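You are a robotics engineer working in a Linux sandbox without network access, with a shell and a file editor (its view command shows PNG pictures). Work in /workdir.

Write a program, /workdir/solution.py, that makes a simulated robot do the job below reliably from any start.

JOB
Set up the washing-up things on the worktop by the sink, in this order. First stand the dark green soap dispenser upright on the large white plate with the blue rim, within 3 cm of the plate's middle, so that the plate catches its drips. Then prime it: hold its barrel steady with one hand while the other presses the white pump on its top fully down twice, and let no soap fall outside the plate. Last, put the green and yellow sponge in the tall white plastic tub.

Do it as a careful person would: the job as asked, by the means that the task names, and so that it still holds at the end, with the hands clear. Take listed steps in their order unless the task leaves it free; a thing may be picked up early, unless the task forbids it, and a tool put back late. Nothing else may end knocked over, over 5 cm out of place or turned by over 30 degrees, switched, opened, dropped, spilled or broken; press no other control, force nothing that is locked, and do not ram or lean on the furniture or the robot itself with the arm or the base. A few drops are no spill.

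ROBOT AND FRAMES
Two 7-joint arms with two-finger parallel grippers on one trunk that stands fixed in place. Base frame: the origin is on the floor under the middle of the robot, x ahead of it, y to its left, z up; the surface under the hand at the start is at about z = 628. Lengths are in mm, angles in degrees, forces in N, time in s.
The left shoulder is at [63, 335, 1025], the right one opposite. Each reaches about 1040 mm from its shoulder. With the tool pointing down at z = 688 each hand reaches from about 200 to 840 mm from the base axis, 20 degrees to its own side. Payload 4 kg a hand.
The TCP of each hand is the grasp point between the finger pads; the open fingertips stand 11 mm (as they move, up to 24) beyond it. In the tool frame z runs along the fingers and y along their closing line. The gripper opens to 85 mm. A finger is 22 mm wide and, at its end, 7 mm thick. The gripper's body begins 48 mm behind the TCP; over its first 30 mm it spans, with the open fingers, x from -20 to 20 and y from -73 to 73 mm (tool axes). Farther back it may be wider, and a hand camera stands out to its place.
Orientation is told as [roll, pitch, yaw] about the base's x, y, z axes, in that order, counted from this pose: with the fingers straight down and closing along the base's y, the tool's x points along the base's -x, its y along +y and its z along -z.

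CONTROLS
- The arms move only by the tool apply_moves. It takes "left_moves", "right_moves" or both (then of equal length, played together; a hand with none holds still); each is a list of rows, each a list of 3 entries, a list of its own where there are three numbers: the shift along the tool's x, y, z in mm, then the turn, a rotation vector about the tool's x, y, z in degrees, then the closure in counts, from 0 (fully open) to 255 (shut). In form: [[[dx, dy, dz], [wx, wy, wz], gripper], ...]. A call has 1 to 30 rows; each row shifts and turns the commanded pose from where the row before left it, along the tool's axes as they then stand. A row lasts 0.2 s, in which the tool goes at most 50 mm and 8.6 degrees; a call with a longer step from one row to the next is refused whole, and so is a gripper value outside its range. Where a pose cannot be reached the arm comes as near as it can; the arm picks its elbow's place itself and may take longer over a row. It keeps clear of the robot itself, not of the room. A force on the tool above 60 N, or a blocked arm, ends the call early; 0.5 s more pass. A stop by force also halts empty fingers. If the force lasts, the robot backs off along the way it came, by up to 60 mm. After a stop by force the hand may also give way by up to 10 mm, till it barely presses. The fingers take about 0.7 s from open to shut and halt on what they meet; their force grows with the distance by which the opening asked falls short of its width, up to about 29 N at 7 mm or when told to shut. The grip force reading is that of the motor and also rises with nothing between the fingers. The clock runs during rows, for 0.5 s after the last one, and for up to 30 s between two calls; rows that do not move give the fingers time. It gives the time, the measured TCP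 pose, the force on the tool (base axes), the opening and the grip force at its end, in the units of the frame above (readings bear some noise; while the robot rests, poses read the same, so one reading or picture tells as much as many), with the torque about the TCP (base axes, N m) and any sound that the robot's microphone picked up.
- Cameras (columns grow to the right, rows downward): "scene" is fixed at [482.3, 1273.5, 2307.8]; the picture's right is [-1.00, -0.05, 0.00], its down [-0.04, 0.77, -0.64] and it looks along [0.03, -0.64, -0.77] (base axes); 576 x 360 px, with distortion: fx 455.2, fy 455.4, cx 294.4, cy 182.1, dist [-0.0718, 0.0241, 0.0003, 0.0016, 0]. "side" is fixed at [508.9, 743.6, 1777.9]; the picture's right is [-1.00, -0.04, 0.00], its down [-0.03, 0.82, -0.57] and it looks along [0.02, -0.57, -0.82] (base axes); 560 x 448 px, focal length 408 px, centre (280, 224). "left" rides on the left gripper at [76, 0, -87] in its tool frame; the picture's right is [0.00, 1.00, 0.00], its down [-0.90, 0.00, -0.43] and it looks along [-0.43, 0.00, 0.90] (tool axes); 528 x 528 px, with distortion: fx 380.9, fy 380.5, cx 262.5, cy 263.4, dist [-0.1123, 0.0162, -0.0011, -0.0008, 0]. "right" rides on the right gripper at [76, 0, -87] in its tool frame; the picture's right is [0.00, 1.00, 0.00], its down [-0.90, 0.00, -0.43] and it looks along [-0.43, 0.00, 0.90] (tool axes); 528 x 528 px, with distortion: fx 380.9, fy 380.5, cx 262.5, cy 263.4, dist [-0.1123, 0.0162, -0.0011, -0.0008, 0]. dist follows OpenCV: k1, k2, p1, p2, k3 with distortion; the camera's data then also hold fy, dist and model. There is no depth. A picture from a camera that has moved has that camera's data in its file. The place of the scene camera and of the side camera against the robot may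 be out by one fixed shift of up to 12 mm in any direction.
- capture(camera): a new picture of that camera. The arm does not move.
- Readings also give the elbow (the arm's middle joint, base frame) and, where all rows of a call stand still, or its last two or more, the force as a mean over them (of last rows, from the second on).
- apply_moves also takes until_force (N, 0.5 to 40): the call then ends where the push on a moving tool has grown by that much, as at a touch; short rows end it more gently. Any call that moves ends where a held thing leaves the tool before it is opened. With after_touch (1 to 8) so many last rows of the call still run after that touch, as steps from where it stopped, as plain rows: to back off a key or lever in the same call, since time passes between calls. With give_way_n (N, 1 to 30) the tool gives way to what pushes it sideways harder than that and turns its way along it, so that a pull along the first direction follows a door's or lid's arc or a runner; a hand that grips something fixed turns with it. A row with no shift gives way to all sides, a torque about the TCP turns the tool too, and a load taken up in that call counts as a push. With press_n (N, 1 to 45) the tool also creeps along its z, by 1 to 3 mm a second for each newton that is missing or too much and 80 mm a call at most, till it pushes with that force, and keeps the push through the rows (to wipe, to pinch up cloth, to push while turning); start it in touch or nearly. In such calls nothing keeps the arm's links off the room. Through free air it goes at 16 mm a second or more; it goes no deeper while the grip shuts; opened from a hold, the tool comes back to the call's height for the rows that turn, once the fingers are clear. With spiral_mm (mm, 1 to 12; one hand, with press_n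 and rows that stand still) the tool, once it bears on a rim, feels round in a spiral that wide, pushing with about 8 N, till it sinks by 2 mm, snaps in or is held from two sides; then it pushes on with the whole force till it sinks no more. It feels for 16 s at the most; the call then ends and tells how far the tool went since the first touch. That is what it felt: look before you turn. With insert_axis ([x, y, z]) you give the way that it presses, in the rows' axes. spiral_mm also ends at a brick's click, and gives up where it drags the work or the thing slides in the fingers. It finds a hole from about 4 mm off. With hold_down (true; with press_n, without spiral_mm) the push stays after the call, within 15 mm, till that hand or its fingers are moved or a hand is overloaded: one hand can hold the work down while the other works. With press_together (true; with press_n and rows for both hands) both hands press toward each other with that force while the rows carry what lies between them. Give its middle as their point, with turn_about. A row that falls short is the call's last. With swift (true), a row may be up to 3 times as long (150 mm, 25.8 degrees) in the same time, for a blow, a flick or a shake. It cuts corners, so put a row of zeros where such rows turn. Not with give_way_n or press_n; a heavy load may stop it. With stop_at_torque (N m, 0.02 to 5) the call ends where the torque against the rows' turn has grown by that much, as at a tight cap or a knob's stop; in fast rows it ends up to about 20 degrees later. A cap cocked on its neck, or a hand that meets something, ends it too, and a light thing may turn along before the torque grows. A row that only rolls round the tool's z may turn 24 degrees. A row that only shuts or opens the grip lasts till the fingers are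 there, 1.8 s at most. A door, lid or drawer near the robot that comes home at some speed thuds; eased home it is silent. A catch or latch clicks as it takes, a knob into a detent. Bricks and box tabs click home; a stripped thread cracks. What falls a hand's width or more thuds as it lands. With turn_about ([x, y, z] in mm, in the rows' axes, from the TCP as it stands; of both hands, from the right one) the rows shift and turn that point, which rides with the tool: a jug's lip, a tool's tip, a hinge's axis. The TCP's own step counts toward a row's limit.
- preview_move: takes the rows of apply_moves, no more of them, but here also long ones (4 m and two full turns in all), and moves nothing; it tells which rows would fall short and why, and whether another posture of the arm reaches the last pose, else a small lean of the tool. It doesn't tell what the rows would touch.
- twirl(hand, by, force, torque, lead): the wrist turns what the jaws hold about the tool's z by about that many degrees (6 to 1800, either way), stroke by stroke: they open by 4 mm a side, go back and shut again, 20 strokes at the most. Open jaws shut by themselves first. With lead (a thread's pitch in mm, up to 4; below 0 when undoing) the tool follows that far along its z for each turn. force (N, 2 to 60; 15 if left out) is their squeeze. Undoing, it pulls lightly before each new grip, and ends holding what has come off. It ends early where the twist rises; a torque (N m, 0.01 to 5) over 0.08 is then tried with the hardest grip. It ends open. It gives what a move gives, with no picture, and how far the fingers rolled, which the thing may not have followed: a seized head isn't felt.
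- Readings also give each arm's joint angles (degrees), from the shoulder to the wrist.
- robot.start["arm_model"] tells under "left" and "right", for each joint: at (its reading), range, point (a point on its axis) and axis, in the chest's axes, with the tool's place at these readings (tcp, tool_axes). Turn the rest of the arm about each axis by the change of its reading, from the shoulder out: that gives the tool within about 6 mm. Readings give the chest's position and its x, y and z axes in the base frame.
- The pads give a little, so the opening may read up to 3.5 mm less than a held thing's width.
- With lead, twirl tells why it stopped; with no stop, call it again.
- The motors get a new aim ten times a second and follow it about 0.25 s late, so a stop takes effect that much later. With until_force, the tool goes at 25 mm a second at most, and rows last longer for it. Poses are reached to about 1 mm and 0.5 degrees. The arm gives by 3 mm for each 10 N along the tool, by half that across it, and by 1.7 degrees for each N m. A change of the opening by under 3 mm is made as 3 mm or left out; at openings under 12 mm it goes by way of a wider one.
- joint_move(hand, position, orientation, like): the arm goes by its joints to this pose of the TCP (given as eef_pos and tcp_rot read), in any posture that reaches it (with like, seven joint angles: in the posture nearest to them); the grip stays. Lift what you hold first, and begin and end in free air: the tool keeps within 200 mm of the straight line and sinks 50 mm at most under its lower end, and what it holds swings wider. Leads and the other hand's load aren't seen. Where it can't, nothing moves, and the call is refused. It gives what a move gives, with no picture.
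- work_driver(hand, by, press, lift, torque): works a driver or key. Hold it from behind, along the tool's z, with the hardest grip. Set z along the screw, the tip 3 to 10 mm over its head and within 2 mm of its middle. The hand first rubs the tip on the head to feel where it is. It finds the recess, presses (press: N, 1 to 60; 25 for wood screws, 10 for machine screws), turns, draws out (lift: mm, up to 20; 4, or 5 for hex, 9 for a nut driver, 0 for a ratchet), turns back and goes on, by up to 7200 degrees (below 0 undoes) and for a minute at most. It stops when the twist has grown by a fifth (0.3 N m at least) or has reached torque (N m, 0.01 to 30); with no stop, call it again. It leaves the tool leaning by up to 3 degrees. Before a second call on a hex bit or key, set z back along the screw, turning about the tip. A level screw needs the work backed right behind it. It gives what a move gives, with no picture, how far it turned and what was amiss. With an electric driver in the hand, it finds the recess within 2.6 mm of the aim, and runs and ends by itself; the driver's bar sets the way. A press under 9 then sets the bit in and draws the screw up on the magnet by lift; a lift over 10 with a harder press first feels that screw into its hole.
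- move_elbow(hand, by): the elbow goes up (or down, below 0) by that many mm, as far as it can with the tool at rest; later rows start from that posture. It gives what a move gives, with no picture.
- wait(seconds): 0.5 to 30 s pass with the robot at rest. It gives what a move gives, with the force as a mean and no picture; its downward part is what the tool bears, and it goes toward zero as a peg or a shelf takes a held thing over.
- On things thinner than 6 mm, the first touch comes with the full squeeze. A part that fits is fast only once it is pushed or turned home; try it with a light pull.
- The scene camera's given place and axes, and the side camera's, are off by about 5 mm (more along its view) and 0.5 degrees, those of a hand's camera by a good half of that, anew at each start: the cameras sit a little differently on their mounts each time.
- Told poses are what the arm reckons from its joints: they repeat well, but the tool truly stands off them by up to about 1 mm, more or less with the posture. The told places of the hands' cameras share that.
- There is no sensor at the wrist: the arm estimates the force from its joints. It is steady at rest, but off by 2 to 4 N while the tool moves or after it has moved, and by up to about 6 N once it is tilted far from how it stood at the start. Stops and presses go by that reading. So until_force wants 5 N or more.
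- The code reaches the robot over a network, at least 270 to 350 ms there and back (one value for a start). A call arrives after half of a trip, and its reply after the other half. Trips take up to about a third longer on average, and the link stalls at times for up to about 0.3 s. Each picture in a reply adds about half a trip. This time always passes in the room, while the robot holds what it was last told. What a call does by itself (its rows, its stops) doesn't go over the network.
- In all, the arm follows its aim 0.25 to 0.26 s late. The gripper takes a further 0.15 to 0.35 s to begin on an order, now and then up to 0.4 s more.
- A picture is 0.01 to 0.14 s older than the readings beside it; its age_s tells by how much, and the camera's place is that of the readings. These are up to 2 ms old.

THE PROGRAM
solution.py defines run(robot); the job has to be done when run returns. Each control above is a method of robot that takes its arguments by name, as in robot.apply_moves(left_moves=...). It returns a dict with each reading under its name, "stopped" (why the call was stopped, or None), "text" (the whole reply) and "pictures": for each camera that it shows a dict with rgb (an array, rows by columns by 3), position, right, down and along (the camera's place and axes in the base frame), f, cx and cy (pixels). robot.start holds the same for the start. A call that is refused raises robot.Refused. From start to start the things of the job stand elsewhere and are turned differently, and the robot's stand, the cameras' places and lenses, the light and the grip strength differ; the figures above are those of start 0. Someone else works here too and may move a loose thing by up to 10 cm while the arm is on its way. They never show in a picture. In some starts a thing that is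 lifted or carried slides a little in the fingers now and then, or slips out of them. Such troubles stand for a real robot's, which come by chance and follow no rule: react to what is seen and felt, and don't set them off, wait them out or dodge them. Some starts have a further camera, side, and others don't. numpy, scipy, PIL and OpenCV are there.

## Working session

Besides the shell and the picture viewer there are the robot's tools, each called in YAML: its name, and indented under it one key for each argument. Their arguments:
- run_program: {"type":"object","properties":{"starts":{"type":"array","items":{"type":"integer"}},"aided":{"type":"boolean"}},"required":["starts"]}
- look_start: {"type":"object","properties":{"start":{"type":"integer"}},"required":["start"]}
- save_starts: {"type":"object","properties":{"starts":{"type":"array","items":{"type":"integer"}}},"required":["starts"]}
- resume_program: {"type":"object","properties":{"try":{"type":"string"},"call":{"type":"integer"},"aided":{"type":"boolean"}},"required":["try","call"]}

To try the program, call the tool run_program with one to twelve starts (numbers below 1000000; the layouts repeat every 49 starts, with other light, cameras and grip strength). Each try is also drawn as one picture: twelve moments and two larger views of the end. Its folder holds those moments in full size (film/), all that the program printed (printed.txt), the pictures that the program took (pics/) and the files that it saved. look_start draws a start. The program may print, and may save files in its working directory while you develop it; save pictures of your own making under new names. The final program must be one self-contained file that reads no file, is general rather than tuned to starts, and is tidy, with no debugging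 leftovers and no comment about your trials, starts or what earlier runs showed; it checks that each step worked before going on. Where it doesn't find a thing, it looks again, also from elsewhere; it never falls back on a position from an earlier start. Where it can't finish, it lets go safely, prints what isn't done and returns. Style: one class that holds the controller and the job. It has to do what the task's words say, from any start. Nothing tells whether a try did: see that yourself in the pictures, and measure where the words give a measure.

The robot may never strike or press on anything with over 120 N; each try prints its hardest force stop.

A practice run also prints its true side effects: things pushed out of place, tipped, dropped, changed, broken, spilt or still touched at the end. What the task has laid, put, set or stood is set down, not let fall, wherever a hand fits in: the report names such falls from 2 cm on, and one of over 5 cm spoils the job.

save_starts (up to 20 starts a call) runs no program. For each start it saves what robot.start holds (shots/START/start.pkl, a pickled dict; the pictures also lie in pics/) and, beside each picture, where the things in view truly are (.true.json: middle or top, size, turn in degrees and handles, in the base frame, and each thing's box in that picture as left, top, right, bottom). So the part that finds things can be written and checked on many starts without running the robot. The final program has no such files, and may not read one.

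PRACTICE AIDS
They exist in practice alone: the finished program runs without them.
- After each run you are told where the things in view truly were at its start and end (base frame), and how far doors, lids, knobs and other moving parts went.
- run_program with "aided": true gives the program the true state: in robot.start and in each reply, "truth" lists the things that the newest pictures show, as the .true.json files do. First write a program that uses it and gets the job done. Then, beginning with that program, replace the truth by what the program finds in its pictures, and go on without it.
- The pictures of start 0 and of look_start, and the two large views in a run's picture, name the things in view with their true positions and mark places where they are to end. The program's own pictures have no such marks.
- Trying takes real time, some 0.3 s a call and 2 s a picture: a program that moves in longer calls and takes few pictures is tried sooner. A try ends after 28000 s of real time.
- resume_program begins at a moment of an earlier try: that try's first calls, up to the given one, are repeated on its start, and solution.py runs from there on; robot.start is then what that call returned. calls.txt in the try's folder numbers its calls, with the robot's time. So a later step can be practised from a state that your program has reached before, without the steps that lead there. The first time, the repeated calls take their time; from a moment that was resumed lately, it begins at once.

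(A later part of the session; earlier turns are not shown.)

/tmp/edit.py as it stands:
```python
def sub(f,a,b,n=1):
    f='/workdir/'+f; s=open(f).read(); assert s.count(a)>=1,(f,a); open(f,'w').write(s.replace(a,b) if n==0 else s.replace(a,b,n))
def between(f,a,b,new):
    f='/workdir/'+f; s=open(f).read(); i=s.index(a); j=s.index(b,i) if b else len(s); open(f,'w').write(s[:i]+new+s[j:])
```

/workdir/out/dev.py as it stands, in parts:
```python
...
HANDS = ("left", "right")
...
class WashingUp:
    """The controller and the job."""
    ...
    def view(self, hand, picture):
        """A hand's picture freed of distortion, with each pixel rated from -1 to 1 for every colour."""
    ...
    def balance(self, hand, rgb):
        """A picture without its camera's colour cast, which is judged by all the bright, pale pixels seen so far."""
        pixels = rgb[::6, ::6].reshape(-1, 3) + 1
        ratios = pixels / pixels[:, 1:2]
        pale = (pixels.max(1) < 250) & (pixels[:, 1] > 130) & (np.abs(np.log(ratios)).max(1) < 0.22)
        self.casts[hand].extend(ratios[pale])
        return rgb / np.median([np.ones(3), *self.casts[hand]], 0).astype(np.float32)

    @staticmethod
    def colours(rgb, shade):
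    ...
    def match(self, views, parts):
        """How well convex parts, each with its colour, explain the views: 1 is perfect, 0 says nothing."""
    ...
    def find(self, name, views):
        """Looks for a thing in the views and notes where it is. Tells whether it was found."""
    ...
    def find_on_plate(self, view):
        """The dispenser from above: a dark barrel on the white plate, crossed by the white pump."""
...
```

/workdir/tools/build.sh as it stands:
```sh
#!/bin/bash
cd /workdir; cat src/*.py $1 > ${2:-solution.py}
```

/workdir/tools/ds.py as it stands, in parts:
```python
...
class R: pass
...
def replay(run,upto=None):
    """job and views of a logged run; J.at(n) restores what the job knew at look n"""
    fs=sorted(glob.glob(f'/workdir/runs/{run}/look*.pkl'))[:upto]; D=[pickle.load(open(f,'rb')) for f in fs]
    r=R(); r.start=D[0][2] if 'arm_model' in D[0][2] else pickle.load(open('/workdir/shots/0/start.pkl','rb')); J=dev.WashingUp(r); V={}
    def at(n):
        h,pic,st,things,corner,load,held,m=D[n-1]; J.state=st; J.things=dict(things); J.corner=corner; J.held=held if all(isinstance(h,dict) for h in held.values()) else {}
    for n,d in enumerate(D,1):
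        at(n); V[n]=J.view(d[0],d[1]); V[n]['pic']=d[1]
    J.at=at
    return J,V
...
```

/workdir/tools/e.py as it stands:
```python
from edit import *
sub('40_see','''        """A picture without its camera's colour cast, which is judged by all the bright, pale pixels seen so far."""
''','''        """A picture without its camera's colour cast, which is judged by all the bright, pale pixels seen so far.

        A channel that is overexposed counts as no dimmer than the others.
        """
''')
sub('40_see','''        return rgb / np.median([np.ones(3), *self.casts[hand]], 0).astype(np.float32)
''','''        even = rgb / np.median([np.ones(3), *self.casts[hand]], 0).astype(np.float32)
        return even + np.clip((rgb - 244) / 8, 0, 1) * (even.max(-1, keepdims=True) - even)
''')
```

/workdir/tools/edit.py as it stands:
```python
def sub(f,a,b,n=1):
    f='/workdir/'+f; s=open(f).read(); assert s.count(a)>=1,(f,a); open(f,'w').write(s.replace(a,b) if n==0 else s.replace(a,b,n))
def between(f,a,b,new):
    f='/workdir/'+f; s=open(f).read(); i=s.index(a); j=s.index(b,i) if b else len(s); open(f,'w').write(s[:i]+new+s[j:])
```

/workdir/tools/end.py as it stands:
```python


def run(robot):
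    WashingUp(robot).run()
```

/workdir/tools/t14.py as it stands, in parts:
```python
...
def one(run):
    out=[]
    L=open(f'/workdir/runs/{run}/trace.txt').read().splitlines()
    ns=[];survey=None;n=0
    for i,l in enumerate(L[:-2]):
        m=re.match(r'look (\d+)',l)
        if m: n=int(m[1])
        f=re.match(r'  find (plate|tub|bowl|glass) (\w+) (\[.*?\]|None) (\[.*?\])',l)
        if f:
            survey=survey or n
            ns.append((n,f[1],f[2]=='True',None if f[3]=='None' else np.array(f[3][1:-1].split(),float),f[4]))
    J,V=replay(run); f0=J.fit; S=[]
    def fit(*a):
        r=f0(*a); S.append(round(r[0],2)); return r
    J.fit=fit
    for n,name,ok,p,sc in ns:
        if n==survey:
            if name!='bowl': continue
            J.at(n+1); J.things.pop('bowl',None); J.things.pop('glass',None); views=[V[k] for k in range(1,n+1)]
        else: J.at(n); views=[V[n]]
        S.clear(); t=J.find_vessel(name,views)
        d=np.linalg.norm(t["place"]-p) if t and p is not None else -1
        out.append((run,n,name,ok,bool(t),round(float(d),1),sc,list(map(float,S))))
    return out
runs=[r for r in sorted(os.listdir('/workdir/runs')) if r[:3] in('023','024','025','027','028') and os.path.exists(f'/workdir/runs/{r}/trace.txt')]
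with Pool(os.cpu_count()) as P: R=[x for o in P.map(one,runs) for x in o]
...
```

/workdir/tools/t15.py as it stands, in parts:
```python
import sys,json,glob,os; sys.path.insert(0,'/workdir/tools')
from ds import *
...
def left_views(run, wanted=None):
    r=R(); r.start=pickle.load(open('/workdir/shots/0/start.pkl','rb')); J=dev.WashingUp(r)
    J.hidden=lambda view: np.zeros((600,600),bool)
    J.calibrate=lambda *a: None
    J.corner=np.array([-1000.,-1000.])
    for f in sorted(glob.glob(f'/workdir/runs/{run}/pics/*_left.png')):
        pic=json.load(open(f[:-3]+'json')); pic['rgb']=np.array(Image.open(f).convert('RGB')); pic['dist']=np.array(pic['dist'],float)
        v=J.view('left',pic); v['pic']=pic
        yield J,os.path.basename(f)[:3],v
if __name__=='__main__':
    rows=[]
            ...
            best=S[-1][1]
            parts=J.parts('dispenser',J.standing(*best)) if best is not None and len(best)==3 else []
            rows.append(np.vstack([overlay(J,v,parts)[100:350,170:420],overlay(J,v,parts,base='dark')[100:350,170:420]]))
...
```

```bash
cd /workdir/tools && sed -i "s#sub('40_see'#sub('src/40_see.py'#" e.py && python e.py && cd .. && tools/build.sh "" out/dev.py && md5sum solution.py && cat > tools/t16.py <<'E'
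"""old against new colour balance on every logged find; optional gain to overexpose the pictures"""
import sys,re,os; sys.path.insert(0,'/workdir/tools')
from ds import *
import dev_old
from multiprocessing import Pool
cv2.setNumThreads(1)
def one(job):
    run,gain=job
    out=[]
    L=open(f'/workdir/runs/{run}/trace.txt').read().splitlines()
    ns=[];survey=None;n=0
    for l in L:
        m=re.match(r'look (\d+)',l)
        if m: n=int(m[1])
        f=re.match(r'  find (\w+) True (\[.*?\])',l)
        if f:
            survey=survey or n
            ns.append((n,f[1],np.array(f[2][1:-1].split(),float)))
        f=re.match(r'  on plate \(array\(\[(.*?)\]',l)
        if f: ns.append((n,'onplate',np.array(f[1].split(','),float)))
    D=[pickle.load(open(f,'rb')) for f in sorted(glob.glob(f'/workdir/runs/{run}/look*.pkl'))]
    res={}
    for tag,mod in (('old',dev_old),('new',dev)):
        r=R(); r.start=D[0][2]; J=mod.WashingUp(r); V={}
        def at(n):
            h,pic,st,things,corner,load,held,m=D[min(n,len(D))-1]; J.state=st; J.things=dict(things); J.corner=corner; J.held=held
        for n,d in enumerate(D,1):
            at(n); pic=dict(d[1]); pic['rgb']=np.clip(pic['rgb']*np.array(gain),0,255).astype(np.uint8); V[n]=J.view(d[0],pic)
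        f0=J.fit; S=[]
        def fit(*a):
            r=f0(*a); S.append(round(float(r[0]),2)); return r
        J.fit=fit; seen=set()
        for k,(n,name,p) in enumerate(ns):
            if n==survey:
                at(n+1); views=[V[k] for k in range(1,n+1)]
                order=['plate','dispenser','tub','sponge','glass','bowl']
                for o in order[order.index(name):]: J.things.pop(o,None)
            else:
                if sum(s==name for s,_ in seen)>=2: continue
                seen.add((name,n)); at(n+1 if name=='onplate' else n); views=[V[n]]
            S.clear()
            if name=='onplate': t=J.find_on_plate(views[0])
            else: t=J.find(name,views) and J.things[name]
            res.setdefault((run,n,name),{})[tag]=(round(float(np.linalg.norm(t['place']-p)),1) if t else -1, max(S) if name in('sponge','plate','tub','glass','bowl') else S[-1])
    return res
if __name__=='__main__':
    gain=eval(sys.argv[1]); runs=[r for r in sorted(os.listdir('/workdir/runs')) if r[:3] in sys.argv[2:] and os.path.exists(f'/workdir/runs/{r}/trace.txt')]
    with Pool(2) as P: A={k:v for o in P.map(one,[(r,gain) for r in runs],1) for k,v in o.items()}
    for name in ('plate','onplate','dispenser','tub','sponge','glass','bowl'):
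        for tag in ('old','new'):
            a=np.array([v[tag] for k,v in A.items() if k[2]==name])
            print(f'{name:10}{tag} n={len(a)} lost={int((a[:,0]<0).sum())} off>4={int((a[:,0]>4).sum())} off>10={int((a[:,0]>10).sum())} score min {a[:,1].min():.2f} p10 {np.percentile(a[:,1],10):.2f} med {np.median(a[:,1]):.2f}')
    for k,v in A.items():
        if v['new'][0]<0 or v['new'][0]>6 or v['new'][1]<v['old'][1]-0.05: print(k,v)
E
python tools/t15.py; time python tools/t16.py "(1,1,1)" 028 029
```

```text
f9e0719c357ca54bbaa94d216b01d460  solution.py
051 True {'place': array([527.3, 428.6, 810. ])} [(0.0, None), (np.float64(0.58), array([527.3, 428.6]))]
    [524.  426.9 818. ] [(np.float64(0.64), array([524. , 426.8])), (np.float64(0.7), array([524. , 426.9,  33.9]))]
056 True {'place': array([527.2, 427.6, 810. ])} [(0.0, None), (np.float64(0.77), array([527.2, 427.6]))]
    [524.  427.7 818. ] [(np.float64(0.71), array([523.9, 427.1])), (np.float64(0.75), array([524. , 427.7,  31.9]))]
066 True {'place': array([527.2, 427.4, 810. ])} [(0.0, None), (np.float64(0.78), array([527.2, 427.4]))]
    [524.2 426.9 818. ] [(np.float64(0.71), array([524., 427.])), (np.float64(0.76), array([524.2, 426.9,  34.7]))]
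230 True {'place': array([527.2, 427.7, 810. ])} [(0.0, None), (np.float64(0.78), array([527.2, 427.7]))]
    [522.1 427.2 818. ] [(np.float64(0.7), array([521.9, 427.2])), (np.float64(0.75), array([522.1, 427.2,  52.2]))]
239 True {'place': array([526.6, 427.8, 810. ])} [(0.0, None), (np.float64(0.79), array([526.6, 427.8]))]
    [522.2 426.8 818. ] [(np.float64(0.72), array([522.6, 427. ])), (np.float64(0.77), array([522.2, 426.8,  51.9]))]
plate     old n=72 lost=0 off>4=1 off>10=1 score min 0.60 p10 0.77 med 0.92
plate     new n=72 lost=0 off>4=1 off>10=1 score min 0.60 p10 0.77 med 0.92
onplate   old n=48 lost=0 off>4=0 off>10=0 score min 0.66 p10 0.67 med 0.71
onplate   new n=48 lost=0 off>4=0 off>10=0 score min 0.66 p10 0.67 med 0.71
dispenser old n=52 lost=0 off>4=0 off>10=0 score min 0.52 p10 0.66 med 0.77
dispenser new n=52 lost=0 off>4=0 off>10=0 score min 0.52 p10 0.66 med 0.77
tub       old n=72 lost=0 off>4=0 off>10=0 score min 0.71 p10 0.77 med 0.88
tub       new n=72 lost=0 off>4=0 off>10=0 score min 0.71 p10 0.77 med 0.88
sponge    old n=72 lost=0 off>4=0 off>10=0 score min 0.72 p10 0.85 med 0.93
sponge    new n=72 lost=0 off>4=0 off>10=0 score min 0.72 p10 0.85 med 0.93
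glass     old n=24 lost=0 off>4=0 off>10=0 score min 0.41 p10 0.43 med 0.50
glass     new n=24 lost=0 off>4=0 off>10=0 score min 0.41 p10 0.43 med 0.50
bowl      old n=24 lost=0 off>4=0 off>10=0 score min 0.74 p10 0.76 med 0.81
bowl      new n=24 lost=0 off>4=0 off>10=0 score min 0.74 p10 0.76 med 0.81
('028_start1022', 11, 'plate') {'old': (280.9, 0.61), 'new': (280.9, 0.61)}
real	5m38.570s
user	10m36.804s
sys	0m6.148s
```

```bash
cd /workdir && grep -n "find plate" runs/028_start1022/trace.txt | head -5; time python tools/t16.py "(1.3,1.18,1.05)" 029
```

```text
18:  find plate True [641.1 318.1 810. ] [0.92] 
27:  find plate True [640.6 316.8 810. ] [0.86] 
45:  find plate True [801.9  86.9 810. ] [0.63] 
62:  find plate True [641.8 316.5 810. ] [0.89] 
65:  find plate True [640.3 317.1 810. ] [0.82] 
plate     old n=36 lost=0 off>4=0 off>10=0 score min 0.61 p10 0.78 med 0.92
plate     new n=36 lost=0 off>4=0 off>10=0 score min 0.61 p10 0.78 med 0.92
onplate   old n=24 lost=0 off>4=0 off>10=0 score min 0.56 p10 0.62 med 0.69
onplate   new n=24 lost=0 off>4=0 off>10=0 score min 0.57 p10 0.63 med 0.69
dispenser old n=16 lost=0 off>4=0 off>10=0 score min 0.62 p10 0.66 med 0.74
dispenser new n=16 lost=0 off>4=0 off>10=0 score min 0.62 p10 0.66 med 0.74
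tub       old n=36 lost=0 off>4=0 off>10=0 score min 0.71 p10 0.76 med 0.90
tub       new n=36 lost=0 off>4=0 off>10=0 score min 0.71 p10 0.76 med 0.90
sponge    old n=36 lost=0 off>4=0 off>10=0 score min 0.83 p10 0.86 med 0.93
sponge    new n=36 lost=0 off>4=0 off>10=0 score min 0.84 p10 0.86 med 0.93
glass     old n=12 lost=0 off>4=0 off>10=0 score min 0.40 p10 0.41 med 0.48
glass     new n=12 lost=0 off>4=0 off>10=0 score min 0.40 p10 0.41 med 0.48
bowl      old n=12 lost=0 off>4=0 off>10=0 score min 0.76 p10 0.78 med 0.81
bowl      new n=12 lost=0 off>4=0 off>10=0 score min 0.76 p10 0.78 med 0.81
real	2m40.946s
user	4m54.692s
sys	0m4.907s
```

```bash
cd /workdir && time python tools/t16.py "(1.08,1.18,1.28)" 029; python - <<'E'
import glob,os,numpy as np
from PIL import Image
# camera casts and shares of clipped pixels over all the runs
out=[]
for run in sorted(os.listdir('/workdir/runs')):
    if run[:3]<'021': continue
    for h in ('left','right'):
        fs=sorted(glob.glob(f'/workdir/runs/{run}/pics/*_{h}.png'))[:8]
        R=[];c=0
        for f in fs:
            p=np.array(Image.open(f).convert('RGB'))[::6,::6].reshape(-1,3).astype(float)+1
            r=p/p[:,1:2]; R.append(r[(p.max(1)<250)&(p[:,1]>130)&(np.abs(np.log(r)).max(1)<0.22)]); c=max(c,(p.max(1)>250).mean())
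        if fs: out.append((run,h,*np.median(np.concatenate(R),0)[[0,2]],c))
a=np.array([o[2:] for o in out]); print(len(a)); print(np.percentile(a,[0,2,10,50,90,98,100],axis=0).round(3))
print([o for o in out if '1037' in o[0]])
E
```

```text
plate     old n=36 lost=2 off>4=0 off>10=0 score min 0.29 p10 0.62 med 0.81
plate     new n=36 lost=1 off>4=0 off>10=0 score min 0.47 p10 0.73 med 0.91
onplate   old n=24 lost=5 off>4=0 off>10=0 score min 0.14 p10 0.28 med 0.67
onplate   new n=24 lost=2 off>4=0 off>10=0 score min 0.11 p10 0.53 med 0.67
dispenser old n=16 lost=0 off>4=0 off>10=0 score min 0.61 p10 0.67 med 0.73
dispenser new n=16 lost=0 off>4=0 off>10=0 score min 0.61 p10 0.67 med 0.74
tub       old n=36 lost=3 off>4=0 off>10=0 score min 0.00 p10 0.72 med 0.89
tub       new n=36 lost=3 off>4=0 off>10=0 score min 0.00 p10 0.72 med 0.89
sponge    old n=36 lost=0 off>4=0 off>10=0 score min 0.83 p10 0.85 med 0.92
sponge    new n=36 lost=0 off>4=0 off>10=0 score min 0.83 p10 0.85 med 0.92
glass     old n=12 lost=0 off>4=0 off>10=0 score min 0.39 p10 0.41 med 0.48
glass     new n=12 lost=0 off>4=0 off>10=0 score min 0.39 p10 0.41 med 0.48
bowl      old n=12 lost=0 off>4=0 off>10=0 score min 0.68 p10 0.76 med 0.81
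bowl      new n=12 lost=0 off>4=0 off>10=0 score min 0.71 p10 0.76 med 0.81
('029_start1024', 8, 'tub') {'old': (-1, 0.0), 'new': (-1, 0.0)}
('029_start1024', 12, 'plate') {'old': (-1, 0.29), 'new': (-1, 0.47)}
('029_start1024', 15, 'onplate') {'old': (-1, 0.14), 'new': (-1, 0.13)}
('029_start1024', 17, 'onplate') {'old': (-1, 0.27), 'new': (-1, 0.11)}
('029_start1024', 18, 'tub') {'old': (-1, 0.22), 'new': (-1, 0.22)}
('029_start1024', 23, 'tub') {'old': (-1, 0.15), 'new': (-1, 0.15)}
196
[[0.846 0.867 0.   ]
 [0.916 0.932 0.   ]
 [0.939 0.958 0.008]
 [0.972 0.994 0.07 ]
 [1.    1.024 0.117]
 [1.035 1.044 0.151]
 [1.195 1.09  0.171]]
[('030_start1037', 'left', np.float64(1.1951219512195121), np.float64(0.8794575286068899), np.float64(0.1362345041322314)), ('030_start1037', 'right', np.float64(0.9516908212560387), np.float64(1.0), np.float64(0.04610020661157025))]
real	2m42.357s
user	4m56.677s
sys	0m4.242s
```

```bash
cd /workdir && cat > tools/t17.py <<'E'
import glob,os,numpy as np,pickle
from PIL import Image
data={}
for run in sorted(os.listdir('/workdir/runs')):
    s=int(run.split('start')[1].split('_')[0])
    for h in ('left','right'):
        fs=sorted(glob.glob(f'/workdir/runs/{run}/pics/*_{h}.png'))[:8]
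        if len(fs)>=5: data[s,h]=[np.array(Image.open(f).convert('RGB'))[::6,::6].reshape(-1,3) for f in fs]
pickle.dump(data,open('/workdir/out/casts.pkl','wb'))
out=[]
for k,P in data.items():
    p=np.concatenate(P).astype(float)+1; r=p/p[:,1:2]
    out.append((k,np.log(np.median(r[(p.max(1)<250)&(p[:,1]>130)&(np.abs(np.log(r)).max(1)<0.22)],0))[[0,2]]))
out.sort(key=lambda o:-np.abs(o[1]).max())
print(len(out))
for o in out[:12]: print(o[0],o[1].round(3))
import cv2
T=[]
for k,c in out[:6]+out[60:62]:
    p=np.concatenate(data[k]).astype(float)+1; l=np.log(p/p[:,1:2])[(p.max(1)<250)&(p[:,1]>130)]
    H=np.histogram2d(l[:,2],l[:,0],100,[(-.5,.5)]*2)[0]; im=cv2.resize((255*(H/H.max())**.4).astype(np.uint8),(400,400),interpolation=0); im=cv2.cvtColor(im,cv2.COLOR_GRAY2BGR)
    cv2.rectangle(im,(112,112),(288,288),(0,200,255)); cv2.circle(im,tuple(int(200+400*x) for x in c),3,(0,0,255),-1); cv2.putText(im,str(k),(5,20),0,.6,(255,255,255)); T.append(im)
cv2.imwrite('/workdir/out/a.png',np.vstack([np.hstack(T[:4]),np.hstack(T[4:])]))
E
python tools/t17.py
```

```text
228
(1037, 'left') [ 0.178 -0.128]
(1024, 'left') [-0.167  0.087]
(1039, 'left') [-0.035 -0.143]
(225, 'left') [-0.133  0.071]
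(135, 'left') [-0.103  0.093]
(53, 'left') [-0.097  0.025]
(270, 'left') [-0.091  0.021]
(250, 'right') [-0.089  0.014]
(1019, 'left') [-0.088  0.008]
(141, 'right') [-0.088  0.029]
(270, 'right') [-0.086  0.006]
(348, 'left') [-0.085  0.044]
```

View /workdir/out/a.png

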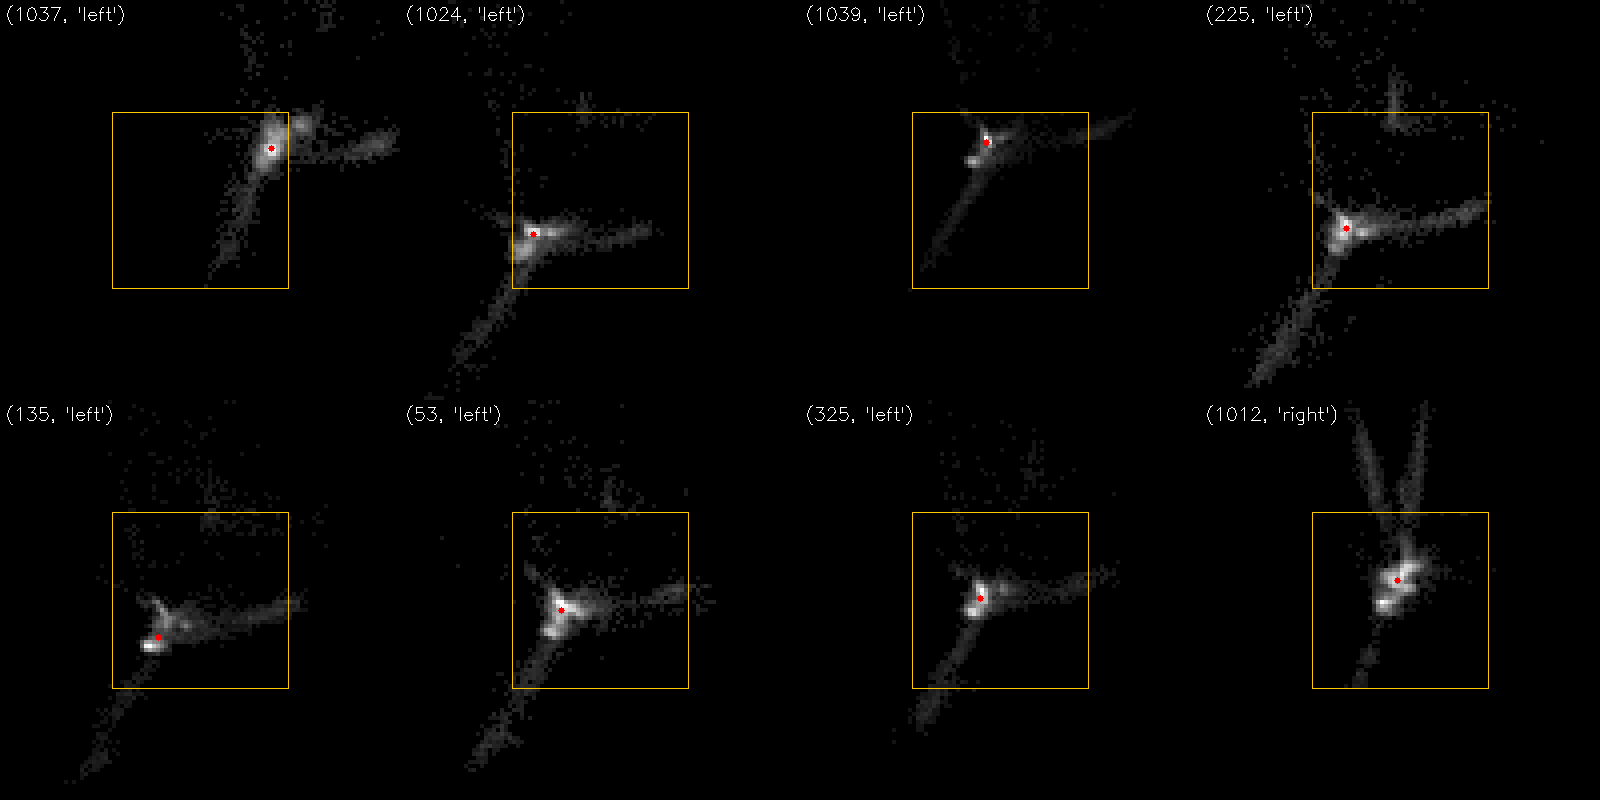

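```bash
cd /workdir && grep -n "casts" src/*.py && cat > tools/t18.py <<'E'
import numpy as np,pickle
data=pickle.load(open('/workdir/out/casts.pkl','rb'))
def tints(P,gain):
    p=np.clip(np.concatenate(P)*np.array(gain),0,255)+1; p=p[(p.max(1)<250)&(p[:,1]>130)]
    return np.log(p/p[:,1:2])
def est(t,widths):
    c=np.zeros(3)
    for w in widths: c=np.median(np.vstack([c,t[np.abs(t-c).max(1)<w]]),0)
    return c
for gain in ((1,1,1),(1.1,1,.9),(.9,1,1.1),(1.2,1,.83),(.83,1,1.2)):
    for widths in ((.22,),(.22,.22,.22),(.4,.22,.22),(.35,.2,.15)):
        E=[]
        for n in (1,2,4,8):
            e=[np.abs(est(tints(P[:n],gain),widths)-np.log(gain)-est(tints(P,(1,1,1)),(.22,))).max() for P in data.values()]
            E.append(f'n={n}: p90 {np.percentile(e,90):.3f} max {max(e):.3f}')
        print(gain,widths,' | '.join(E))
E
python tools/t18.py
```

```text
src/00_head.py:96:        self.casts = {hand: [] for hand in HANDS}
src/40_see.py:34:        self.casts[hand].extend(ratios[pale])
src/40_see.py:35:        even = rgb / np.median([np.ones(3), *self.casts[hand]], 0).astype(np.float32)
(1, 1, 1) (0.22,) n=1: p90 0.046 max 0.069 | n=2: p90 0.032 max 0.046 | n=4: p90 0.016 max 0.034 | n=8: p90 0.000 max 0.000
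(1, 1, 1) (0.22, 0.22, 0.22) n=1: p90 0.047 max 0.069 | n=2: p90 0.032 max 0.046 | n=4: p90 0.017 max 0.034 | n=8: p90 0.001 max 0.008
(1, 1, 1) (0.4, 0.22, 0.22) n=1: p90 0.047 max 0.240 | n=2: p90 0.032 max 0.046 | n=4: p90 0.017 max 0.034 | n=8: p90 0.001 max 0.008
(1, 1, 1) (0.35, 0.2, 0.15) n=1: p90 0.047 max 0.276 | n=2: p90 0.033 max 0.046 | n=4: p90 0.018 max 0.035 | n=8: p90 0.002 max 0.009
(1.1, 1, 0.9) (0.22,) n=1: p90 0.050 max 0.138 | n=2: p90 0.037 max 0.153 | n=4: p90 0.023 max 0.150 | n=8: p90 0.011 max 0.177
(1.1, 1, 0.9) (0.22, 0.22, 0.22) n=1: p90 0.049 max 0.076 | n=2: p90 0.035 max 0.044 | n=4: p90 0.021 max 0.034 | n=8: p90 0.009 max 0.027
(1.1, 1, 0.9) (0.4, 0.22, 0.22) n=1: p90 0.050 max 0.076 | n=2: p90 0.035 max 0.044 | n=4: p90 0.021 max 0.034 | n=8: p90 0.009 max 0.027
(1.1, 1, 0.9) (0.35, 0.2, 0.15) n=1: p90 0.049 max 0.076 | n=2: p90 0.036 max 0.044 | n=4: p90 0.023 max 0.035 | n=8: p90 0.009 max 0.028
(0.9, 1, 1.1) (0.22,) n=1: p90 0.052 max 0.232 | n=2: p90 0.029 max 0.101 | n=4: p90 0.015 max 0.098 | n=8: p90 0.010 max 0.087
(0.9, 1, 1.1) (0.22, 0.22, 0.22) n=1: p90 0.050 max 0.320 | n=2: p90 0.031 max 0.063 | n=4: p90 0.015 max 0.025 | n=8: p90 0.007 max 0.018
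(0.9, 1, 1.1) (0.4, 0.22, 0.22) n=1: p90 0.050 max 0.324 | n=2: p90 0.031 max 0.063 | n=4: p90 0.015 max 0.025 | n=8: p90 0.007 max 0.018
(0.9, 1, 1.1) (0.35, 0.2, 0.15) n=1: p90 0.050 max 0.333 | n=2: p90 0.032 max 0.064 | n=4: p90 0.016 max 0.028 | n=8: p90 0.006 max 0.019
(1.2, 1, 0.83) (0.22,) n=1: p90 0.061 max 0.324 | n=2: p90 0.047 max 0.324 | n=4: p90 0.042 max 0.324 | n=8: p90 0.043 max 0.311
(1.2, 1, 0.83) (0.22, 0.22, 0.22) n=1: p90 0.053 max 0.078 | n=2: p90 0.038 max 0.067 | n=4: p90 0.025 max 0.036 | n=8: p90 0.016 max 0.031
(1.2, 1, 0.83) (0.4, 0.22, 0.22) n=1: p90 0.053 max 0.095 | n=2: p90 0.038 max 0.067 | n=4: p90 0.025 max 0.036 | n=8: p90 0.016 max 0.031
(1.2, 1, 0.83) (0.35, 0.2, 0.15) n=1: p90 0.053 max 0.078 | n=2: p90 0.038 max 0.068 | n=4: p90 0.026 max 0.038 | n=8: p90 0.016 max 0.032
(0.83, 1, 1.2) (0.22,) n=1: p90 0.235 max 0.322 | n=2: p90 0.131 max 0.316 | n=4: p90 0.107 max 0.293 | n=8: p90 0.110 max 0.294
(0.83, 1, 1.2) (0.22, 0.22, 0.22) n=1: p90 0.074 max 0.340 | n=2: p90 0.032 max 0.334 | n=4: p90 0.016 max 0.322 | n=8: p90 0.013 max 0.295
(0.83, 1, 1.2) (0.4, 0.22, 0.22) n=1: p90 0.056 max 0.328 | n=2: p90 0.030 max 0.171 | n=4: p90 0.015 max 0.028 | n=8: p90 0.012 max 0.025
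(0.83, 1, 1.2) (0.35, 0.2, 0.15) n=1: p90 0.057 max 0.334 | n=2: p90 0.031 max 0.260 | n=4: p90 0.016 max 0.028 | n=8: p90 0.011 max 0.024
```

```bash
cd /workdir/tools && cat > e.py <<'E'
from edit import *
sub('src/00_head.py','self.casts = {hand: [] for hand in HANDS}','self.tints = {hand: np.zeros((0, 3)) for hand in HANDS}')
between('src/40_see.py','        pixels = rgb[::6, ::6]','        return even +','''        pixels = rgb[::6, ::6].reshape(-1, 3) + 1
        bright, cast = pixels[(pixels.max(1) < 250) & (pixels[:, 1] > 130)], np.zeros(3)
        tints = self.tints[hand] = np.vstack([self.tints[hand], np.log(bright / bright[:, 1:2])])
        for _ in range(3):
            cast = np.median(np.vstack([cast, tints[np.abs(tints - cast).max(1) < 0.22]]), 0)
        even = rgb / np.exp(cast).astype(np.float32)
''')
E
python e.py && cd .. && tools/build.sh "" out/dev.py && sed -n 24,42p src/40_see.py && python tools/t15.py && time python tools/t16.py "(1.08,1.18,1.28)" 029 && python tools/t16.py "(1,1,1)" 029
```

```text
        return view

    def balance(self, hand, rgb):
        """A picture without its camera's colour cast, which is judged by all the bright, pale pixels seen so far.

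        A channel that is overexposed counts as no dimmer than the others.
        """
        pixels = rgb[::6, ::6].reshape(-1, 3) + 1
        bright, cast = pixels[(pixels.max(1) < 250) & (pixels[:, 1] > 130)], np.zeros(3)
        tints = self.tints[hand] = np.vstack([self.tints[hand], np.log(bright / bright[:, 1:2])])
        for _ in range(3):
            cast = np.median(np.vstack([cast, tints[np.abs(tints - cast).max(1) < 0.22]]), 0)
        even = rgb / np.exp(cast).astype(np.float32)
        return even + np.clip((rgb - 244) / 8, 0, 1) * (even.max(-1, keepdims=True) - even)

    @staticmethod
    def colours(rgb, shade):
        """How much each pixel looks like each of the things, from 0 to 1. shade is the picture's logarithm."""
        def rising(values, low, high):
051 True {'place': array([527.3, 428.6, 810. ])} [(0.0, None), (np.float64(0.58), array([527.3, 428.6]))]
    [524.  426.9 818. ] [(np.float64(0.64), array([524. , 426.8])), (np.float64(0.7), array([524. , 426.9,  33.9]))]
056 True {'place': array([526.8, 428.3, 810. ])} [(0.0, None), (np.float64(0.76), array([526.8, 428.3]))]
    [524.  427.3 818. ] [(np.float64(0.71), array([524.1, 427.2])), (np.float64(0.75), array([524. , 427.3,  33.8]))]
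066 True {'place': array([527.2, 427.5, 810. ])} [(0.0, None), (np.float64(0.78), array([527.2, 427.5]))]
    [524.2 426.9 818. ] [(np.float64(0.71), array([524. , 426.8])), (np.float64(0.76), array([524.2, 426.9,  34.7]))]
230 True {'place': array([527.2, 427.9, 810. ])} [(0.0, None), (np.float64(0.78), array([527.2, 427.9]))]
    [522.  427.4 818. ] [(np.float64(0.7), array([522. , 427.2])), (np.float64(0.74), array([522. , 427.4,  51. ]))]
239 True {'place': array([527. , 427.7, 810. ])} [(0.0, None), (np.float64(0.79), array([527. , 427.7]))]
    [522.  427.1 818. ] [(np.float64(0.72), array([522.1, 427. ])), (np.float64(0.77), array([522. , 427.1,  50.6]))]
plate     old n=36 lost=2 off>4=0 off>10=0 score min 0.29 p10 0.62 med 0.81
plate     new n=36 lost=0 off>4=0 off>10=0 score min 0.60 p10 0.76 med 0.92
onplate   old n=24 lost=5 off>4=0 off>10=0 score min 0.14 p10 0.28 med 0.67
onplate   new n=24 lost=0 off>4=0 off>10=0 score min 0.55 p10 0.58 med 0.68
dispenser old n=16 lost=0 off>4=0 off>10=0 score min 0.61 p10 0.67 med 0.73
dispenser new n=16 lost=0 off>4=0 off>10=0 score min 0.62 p10 0.66 med 0.74
tub       old n=36 lost=3 off>4=0 off>10=0 score min 0.00 p10 0.72 med 0.89
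tub       new n=36 lost=0 off>4=0 off>10=0 score min 0.64 p10 0.74 med 0.89
sponge    old n=36 lost=0 off>4=0 off>10=0 score min 0.83 p10 0.85 med 0.92
sponge    new n=36 lost=0 off>4=0 off>10=0 score min 0.84 p10 0.86 med 0.93
glass     old n=12 lost=0 off>4=0 off>10=0 score min 0.39 p10 0.41 med 0.48
glass     new n=12 lost=0 off>4=0 off>10=0 score min 0.39 p10 0.41 med 0.48
bowl      old n=12 lost=0 off>4=0 off>10=0 score min 0.68 p10 0.76 med 0.81
bowl      new n=12 lost=0 off>4=0 off>10=0 score min 0.76 p10 0.77 med 0.81
('029_start1029', 7, 'tub') {'old': (0.3, 0.73), 'new': (0.1, 0.64)}
plate     old n=36 lost=0 off>4=0 off>10=0 score min 0.60 p10 0.78 med 0.92
plate     new n=36 lost=0 off>4=0 off>10=0 score min 0.60 p10 0.78 med 0.92
onplate   old n=24 lost=0 off>4=0 off>10=0 score min 0.66 p10 0.67 med 0.71
onplate   new n=24 lost=0 off>4=0 off>10=0 score min 0.66 p10 0.67 med 0.71
dispenser old n=16 lost=0 off>4=0 off>10=0 score min 0.61 p10 0.67 med 0.74
dispenser new n=16 lost=0 off>4=0 off>10=0 score min 0.62 p10 0.67 med 0.74
tub       old n=36 lost=0 off>4=0 off>10=0 score min 0.71 p10 0.76 med 0.87
tub       new n=36 lost=0 off>4=0 off>10=0 score min 0.71 p10 0.76 med 0.87
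sponge    old n=36 lost=0 off>4=0 off>10=0 score min 0.83 p10 0.86 med 0.93
sponge    new n=36 lost=0 off>4=0 off>10=0 score min 0.83 p10 0.86 med 0.93
glass     old n=12 lost=0 off>4=0 off>10=0 score min 0.41 p10 0.42 med 0.49
glass     new n=12 lost=0 off>4=0 off>10=0 score min 0.41 p10 0.42 med 0.49
bowl      old n=12 lost=0 off>4=0 off>10=0 score min 0.76 p10 0.79 med 0.81
bowl      new n=12 lost=0 off>4=0 off>10=0 score min 0.76 p10 0.79 med 0.81
real	2m34.398s
user	4m43.831s
sys	0m4.798s
```

```bash
cd /workdir && tools/build.sh tools/end.py && cp solution.py out/final_v3.py && md5sum solution.py && diff out/final_v2.py solution.py; python -m pyflakes solution.py 2>&1 | head; awk 'length>120' solution.py | wc -l; grep -nE "open\(|pickle|truth|imwrite" solution.py
```

```text
6934ce48cc1c1484d4ac1d68a64307c5  solution.py
96c96
<         self.casts = {hand: [] for hand in HANDS}
---
>         self.tints = {hand: np.zeros((0, 3)) for hand in HANDS}
626c626,629
<         """A picture without its camera's colour cast, which is judged by all the bright, pale pixels seen so far."""
---
>         """A picture without its camera's colour cast, which is judged by all the bright, pale pixels seen so far.
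> 
>         A channel that is overexposed counts as no dimmer than the others.
>         """
628,631c631,636
<         ratios = pixels / pixels[:, 1:2]
<         pale = (pixels.max(1) < 250) & (pixels[:, 1] > 130) & (np.abs(np.log(ratios)).max(1) < 0.22)
<         self.casts[hand].extend(ratios[pale])
<         return rgb / np.median([np.ones(3), *self.casts[hand]], 0).astype(np.float32)
---
>         bright, cast = pixels[(pixels.max(1) < 250) & (pixels[:, 1] > 130)], np.zeros(3)
>         tints = self.tints[hand] = np.vstack([self.tints[hand], np.log(bright / bright[:, 1:2])])
>         for _ in range(3):
>             cast = np.median(np.vstack([cast, tints[np.abs(tints - cast).max(1) < 0.22]]), 0)
>         even = rgb / np.exp(cast).astype(np.float32)
>         return even + np.clip((rgb - 244) / 8, 0, 1) * (even.max(-1, keepdims=True) - even)
python3.13: No module named pyflakes
0
```

run_program:
  starts: [1037,1024]

```text
start 1037: the program ran to its end; ended at 333 s after 154 calls; force stops 0; side effects: none; picture: runs/031_start1037/film.png
truly, at the start (base frame, mm): dish soap dispenser middle [767.0, -201.0, 875.0], turned 83.0 degrees; dinner plate middle [529.0, 426.0, 824.0], turned -74.0 degrees; soap pump middle [776.0, -202.0, 965.0], slid to -0.0 (shut 0.0, open 14.0); sponge middle [534.0, 125.0, 826.0]; white tub middle [760.0, 151.0, 875.0], turned 90.0 degrees; muddy lime middle [420.0, 120.0, 829.0], turned -90.0 degrees; muddy lime middle [370.0, 60.0, 828.0], turned -90.0 degrees; tall glass middle [650.0, 29.0, 868.0], turned -90.0 degrees; bag of chayote middle [745.0, -120.0, 1234.0], turned -90.0 degrees; bag of lemons middle [744.0, -298.0, 1236.0], turned -90.0 degrees; dish brush middle [350.0, 510.0, 830.0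], turned -85.0 degrees
truly, at the end (base frame, mm): dish soap dispenser middle [527.0, 426.0, 879.0], turned 91.0 degrees; dinner plate middle [529.0, 426.0, 824.0], turned -74.0 degrees; soap pump middle [536.0, 427.0, 969.0], slid to -0.0 (shut 0.0, open 14.0); sponge middle [760.0, 152.0, 861.0]; white tub middle [760.0, 151.0, 875.0], turned 90.0 degrees; opened fish sauce bottle cap middle [720.0, 610.0, 1004.0], turned -90.0 degrees; dish brush middle [350.0, 510.0, 830.0], turned -85.0 degrees; opened fish sauce bottle middle [720.0, 610.0, 910.0], turned -90.0 degrees; bag of lemons middle [744.0, -298.0, 1236.0], turned -90.0 degrees; sink tap spout middle [692.0, -562.0, 1154.0], turned to 0.0 degrees (shut 0.0, open 60.0); muddy lime middle [420.0, 120.0, 829.0], turned -90.0 degrees
truly, parts that move: soap pump slides from 0 (shut) to 14 (open) mm: -0 at the start, -0 to 14 on the way, -0 at the end; sink tap spout turns from 0 (shut) to 60 (open) degrees: 0 at the start, 0 to 0 on the way, 0 at the end; sink tap lever turns from 0 (shut) to 40 (open) degrees: -0 at the start, -0 to -0 on the way, -0 at the end; top window-side drawer slides from 0 (shut) to 360 (open) mm: -0 at the start, -0 to -0 on the way, -0 at the end
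Setback: the dispenser has slid in the fingers and needs a new grip.
Stroke 1: the pump went down by 13.2 mm, to its stop.
Stroke 2: the pump went down by 13.1 mm, to its stop.
Done: the primed dispenser stands 1 mm from the plate's middle, and the sponge is in the tub.

start 1024: the program ran to its end; ended at 284 s after 125 calls; force stops 0; side effects: none; picture: runs/031_start1024/film.png
truly, at the start (base frame, mm): dish soap dispenser middle [759.0, -227.0, 875.0], turned -137.0 degrees; dinner plate middle [520.0, 284.0, 824.0], turned -90.0 degrees; soap pump middle [753.0, -220.0, 965.0], slid to -0.0 (shut 0.0, open 14.0); sponge middle [300.0, 154.0, 826.0]; white tub middle [730.0, 214.0, 875.0], turned 63.0 degrees; muddy lime middle [420.0, 144.0, 829.0], turned -90.0 degrees; muddy lime middle [370.0, 84.0, 828.0], turned -90.0 degrees; tall glass middle [650.0, 53.0, 868.0], turned -90.0 degrees; sink tap spout middle [692.0, -612.0, 1154.0], turned to 0.0 degrees (shut 0.0, open 60.0); dish brush middle [350.0, 460.0, 830.0], turned -85.0 degrees
truly, at the end (base frame, mm): dish soap dispenser middle [517.0, 282.0, 879.0], turned -116.0 degrees; dinner plate middle [520.0, 284.0, 824.0], turned -90.0 degrees; soap pump middle [509.0, 287.0, 969.0], slid to -0.0 (shut 0.0, open 14.0); sponge middle [730.0, 213.0, 861.0]; white tub middle [730.0, 214.0, 875.0], turned 63.0 degrees; muddy lime middle [420.0, 144.0, 829.0], turned -90.0 degrees; dish brush middle [350.0, 460.0, 830.0], turned -85.0 degrees; muddy lime middle [370.0, 84.0, 828.0], turned -90.0 degrees; opened fish sauce bottle cap middle [720.0, 560.0, 1004.0], turned -90.0 degrees; tall glass middle [650.0, 53.0, 868.0], turned -90.0 degrees; bag of lemons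 middle [744.0, -348.0, 1236.0], turned -90.0 degrees; opened fish sauce bottle middle [720.0, 560.0, 910.0], turned -90.0 degrees; bag of chayote middle [745.0, -170.0, 1234.0], turned -90.0 degrees
truly, parts that move: soap pump slides from 0 (shut) to 14 (open) mm: -0 at the start, -0 to 14 on the way, -0 at the end; sink tap spout turns from 0 (shut) to 60 (open) degrees: 0 at the start, 0 to 0 on the way, 0 at the end; sink tap lever turns from 0 (shut) to 40 (open) degrees: -0 at the start, -0 to -0 on the way, -0 at the end
Stroke 1: the pump went down by 14.1 mm, to its stop.
Stroke 2: the pump went down by 14.8 mm, to its stop.
Done: the primed dispenser stands 4 mm from the plate's middle, and the sponge is in the tub.
```

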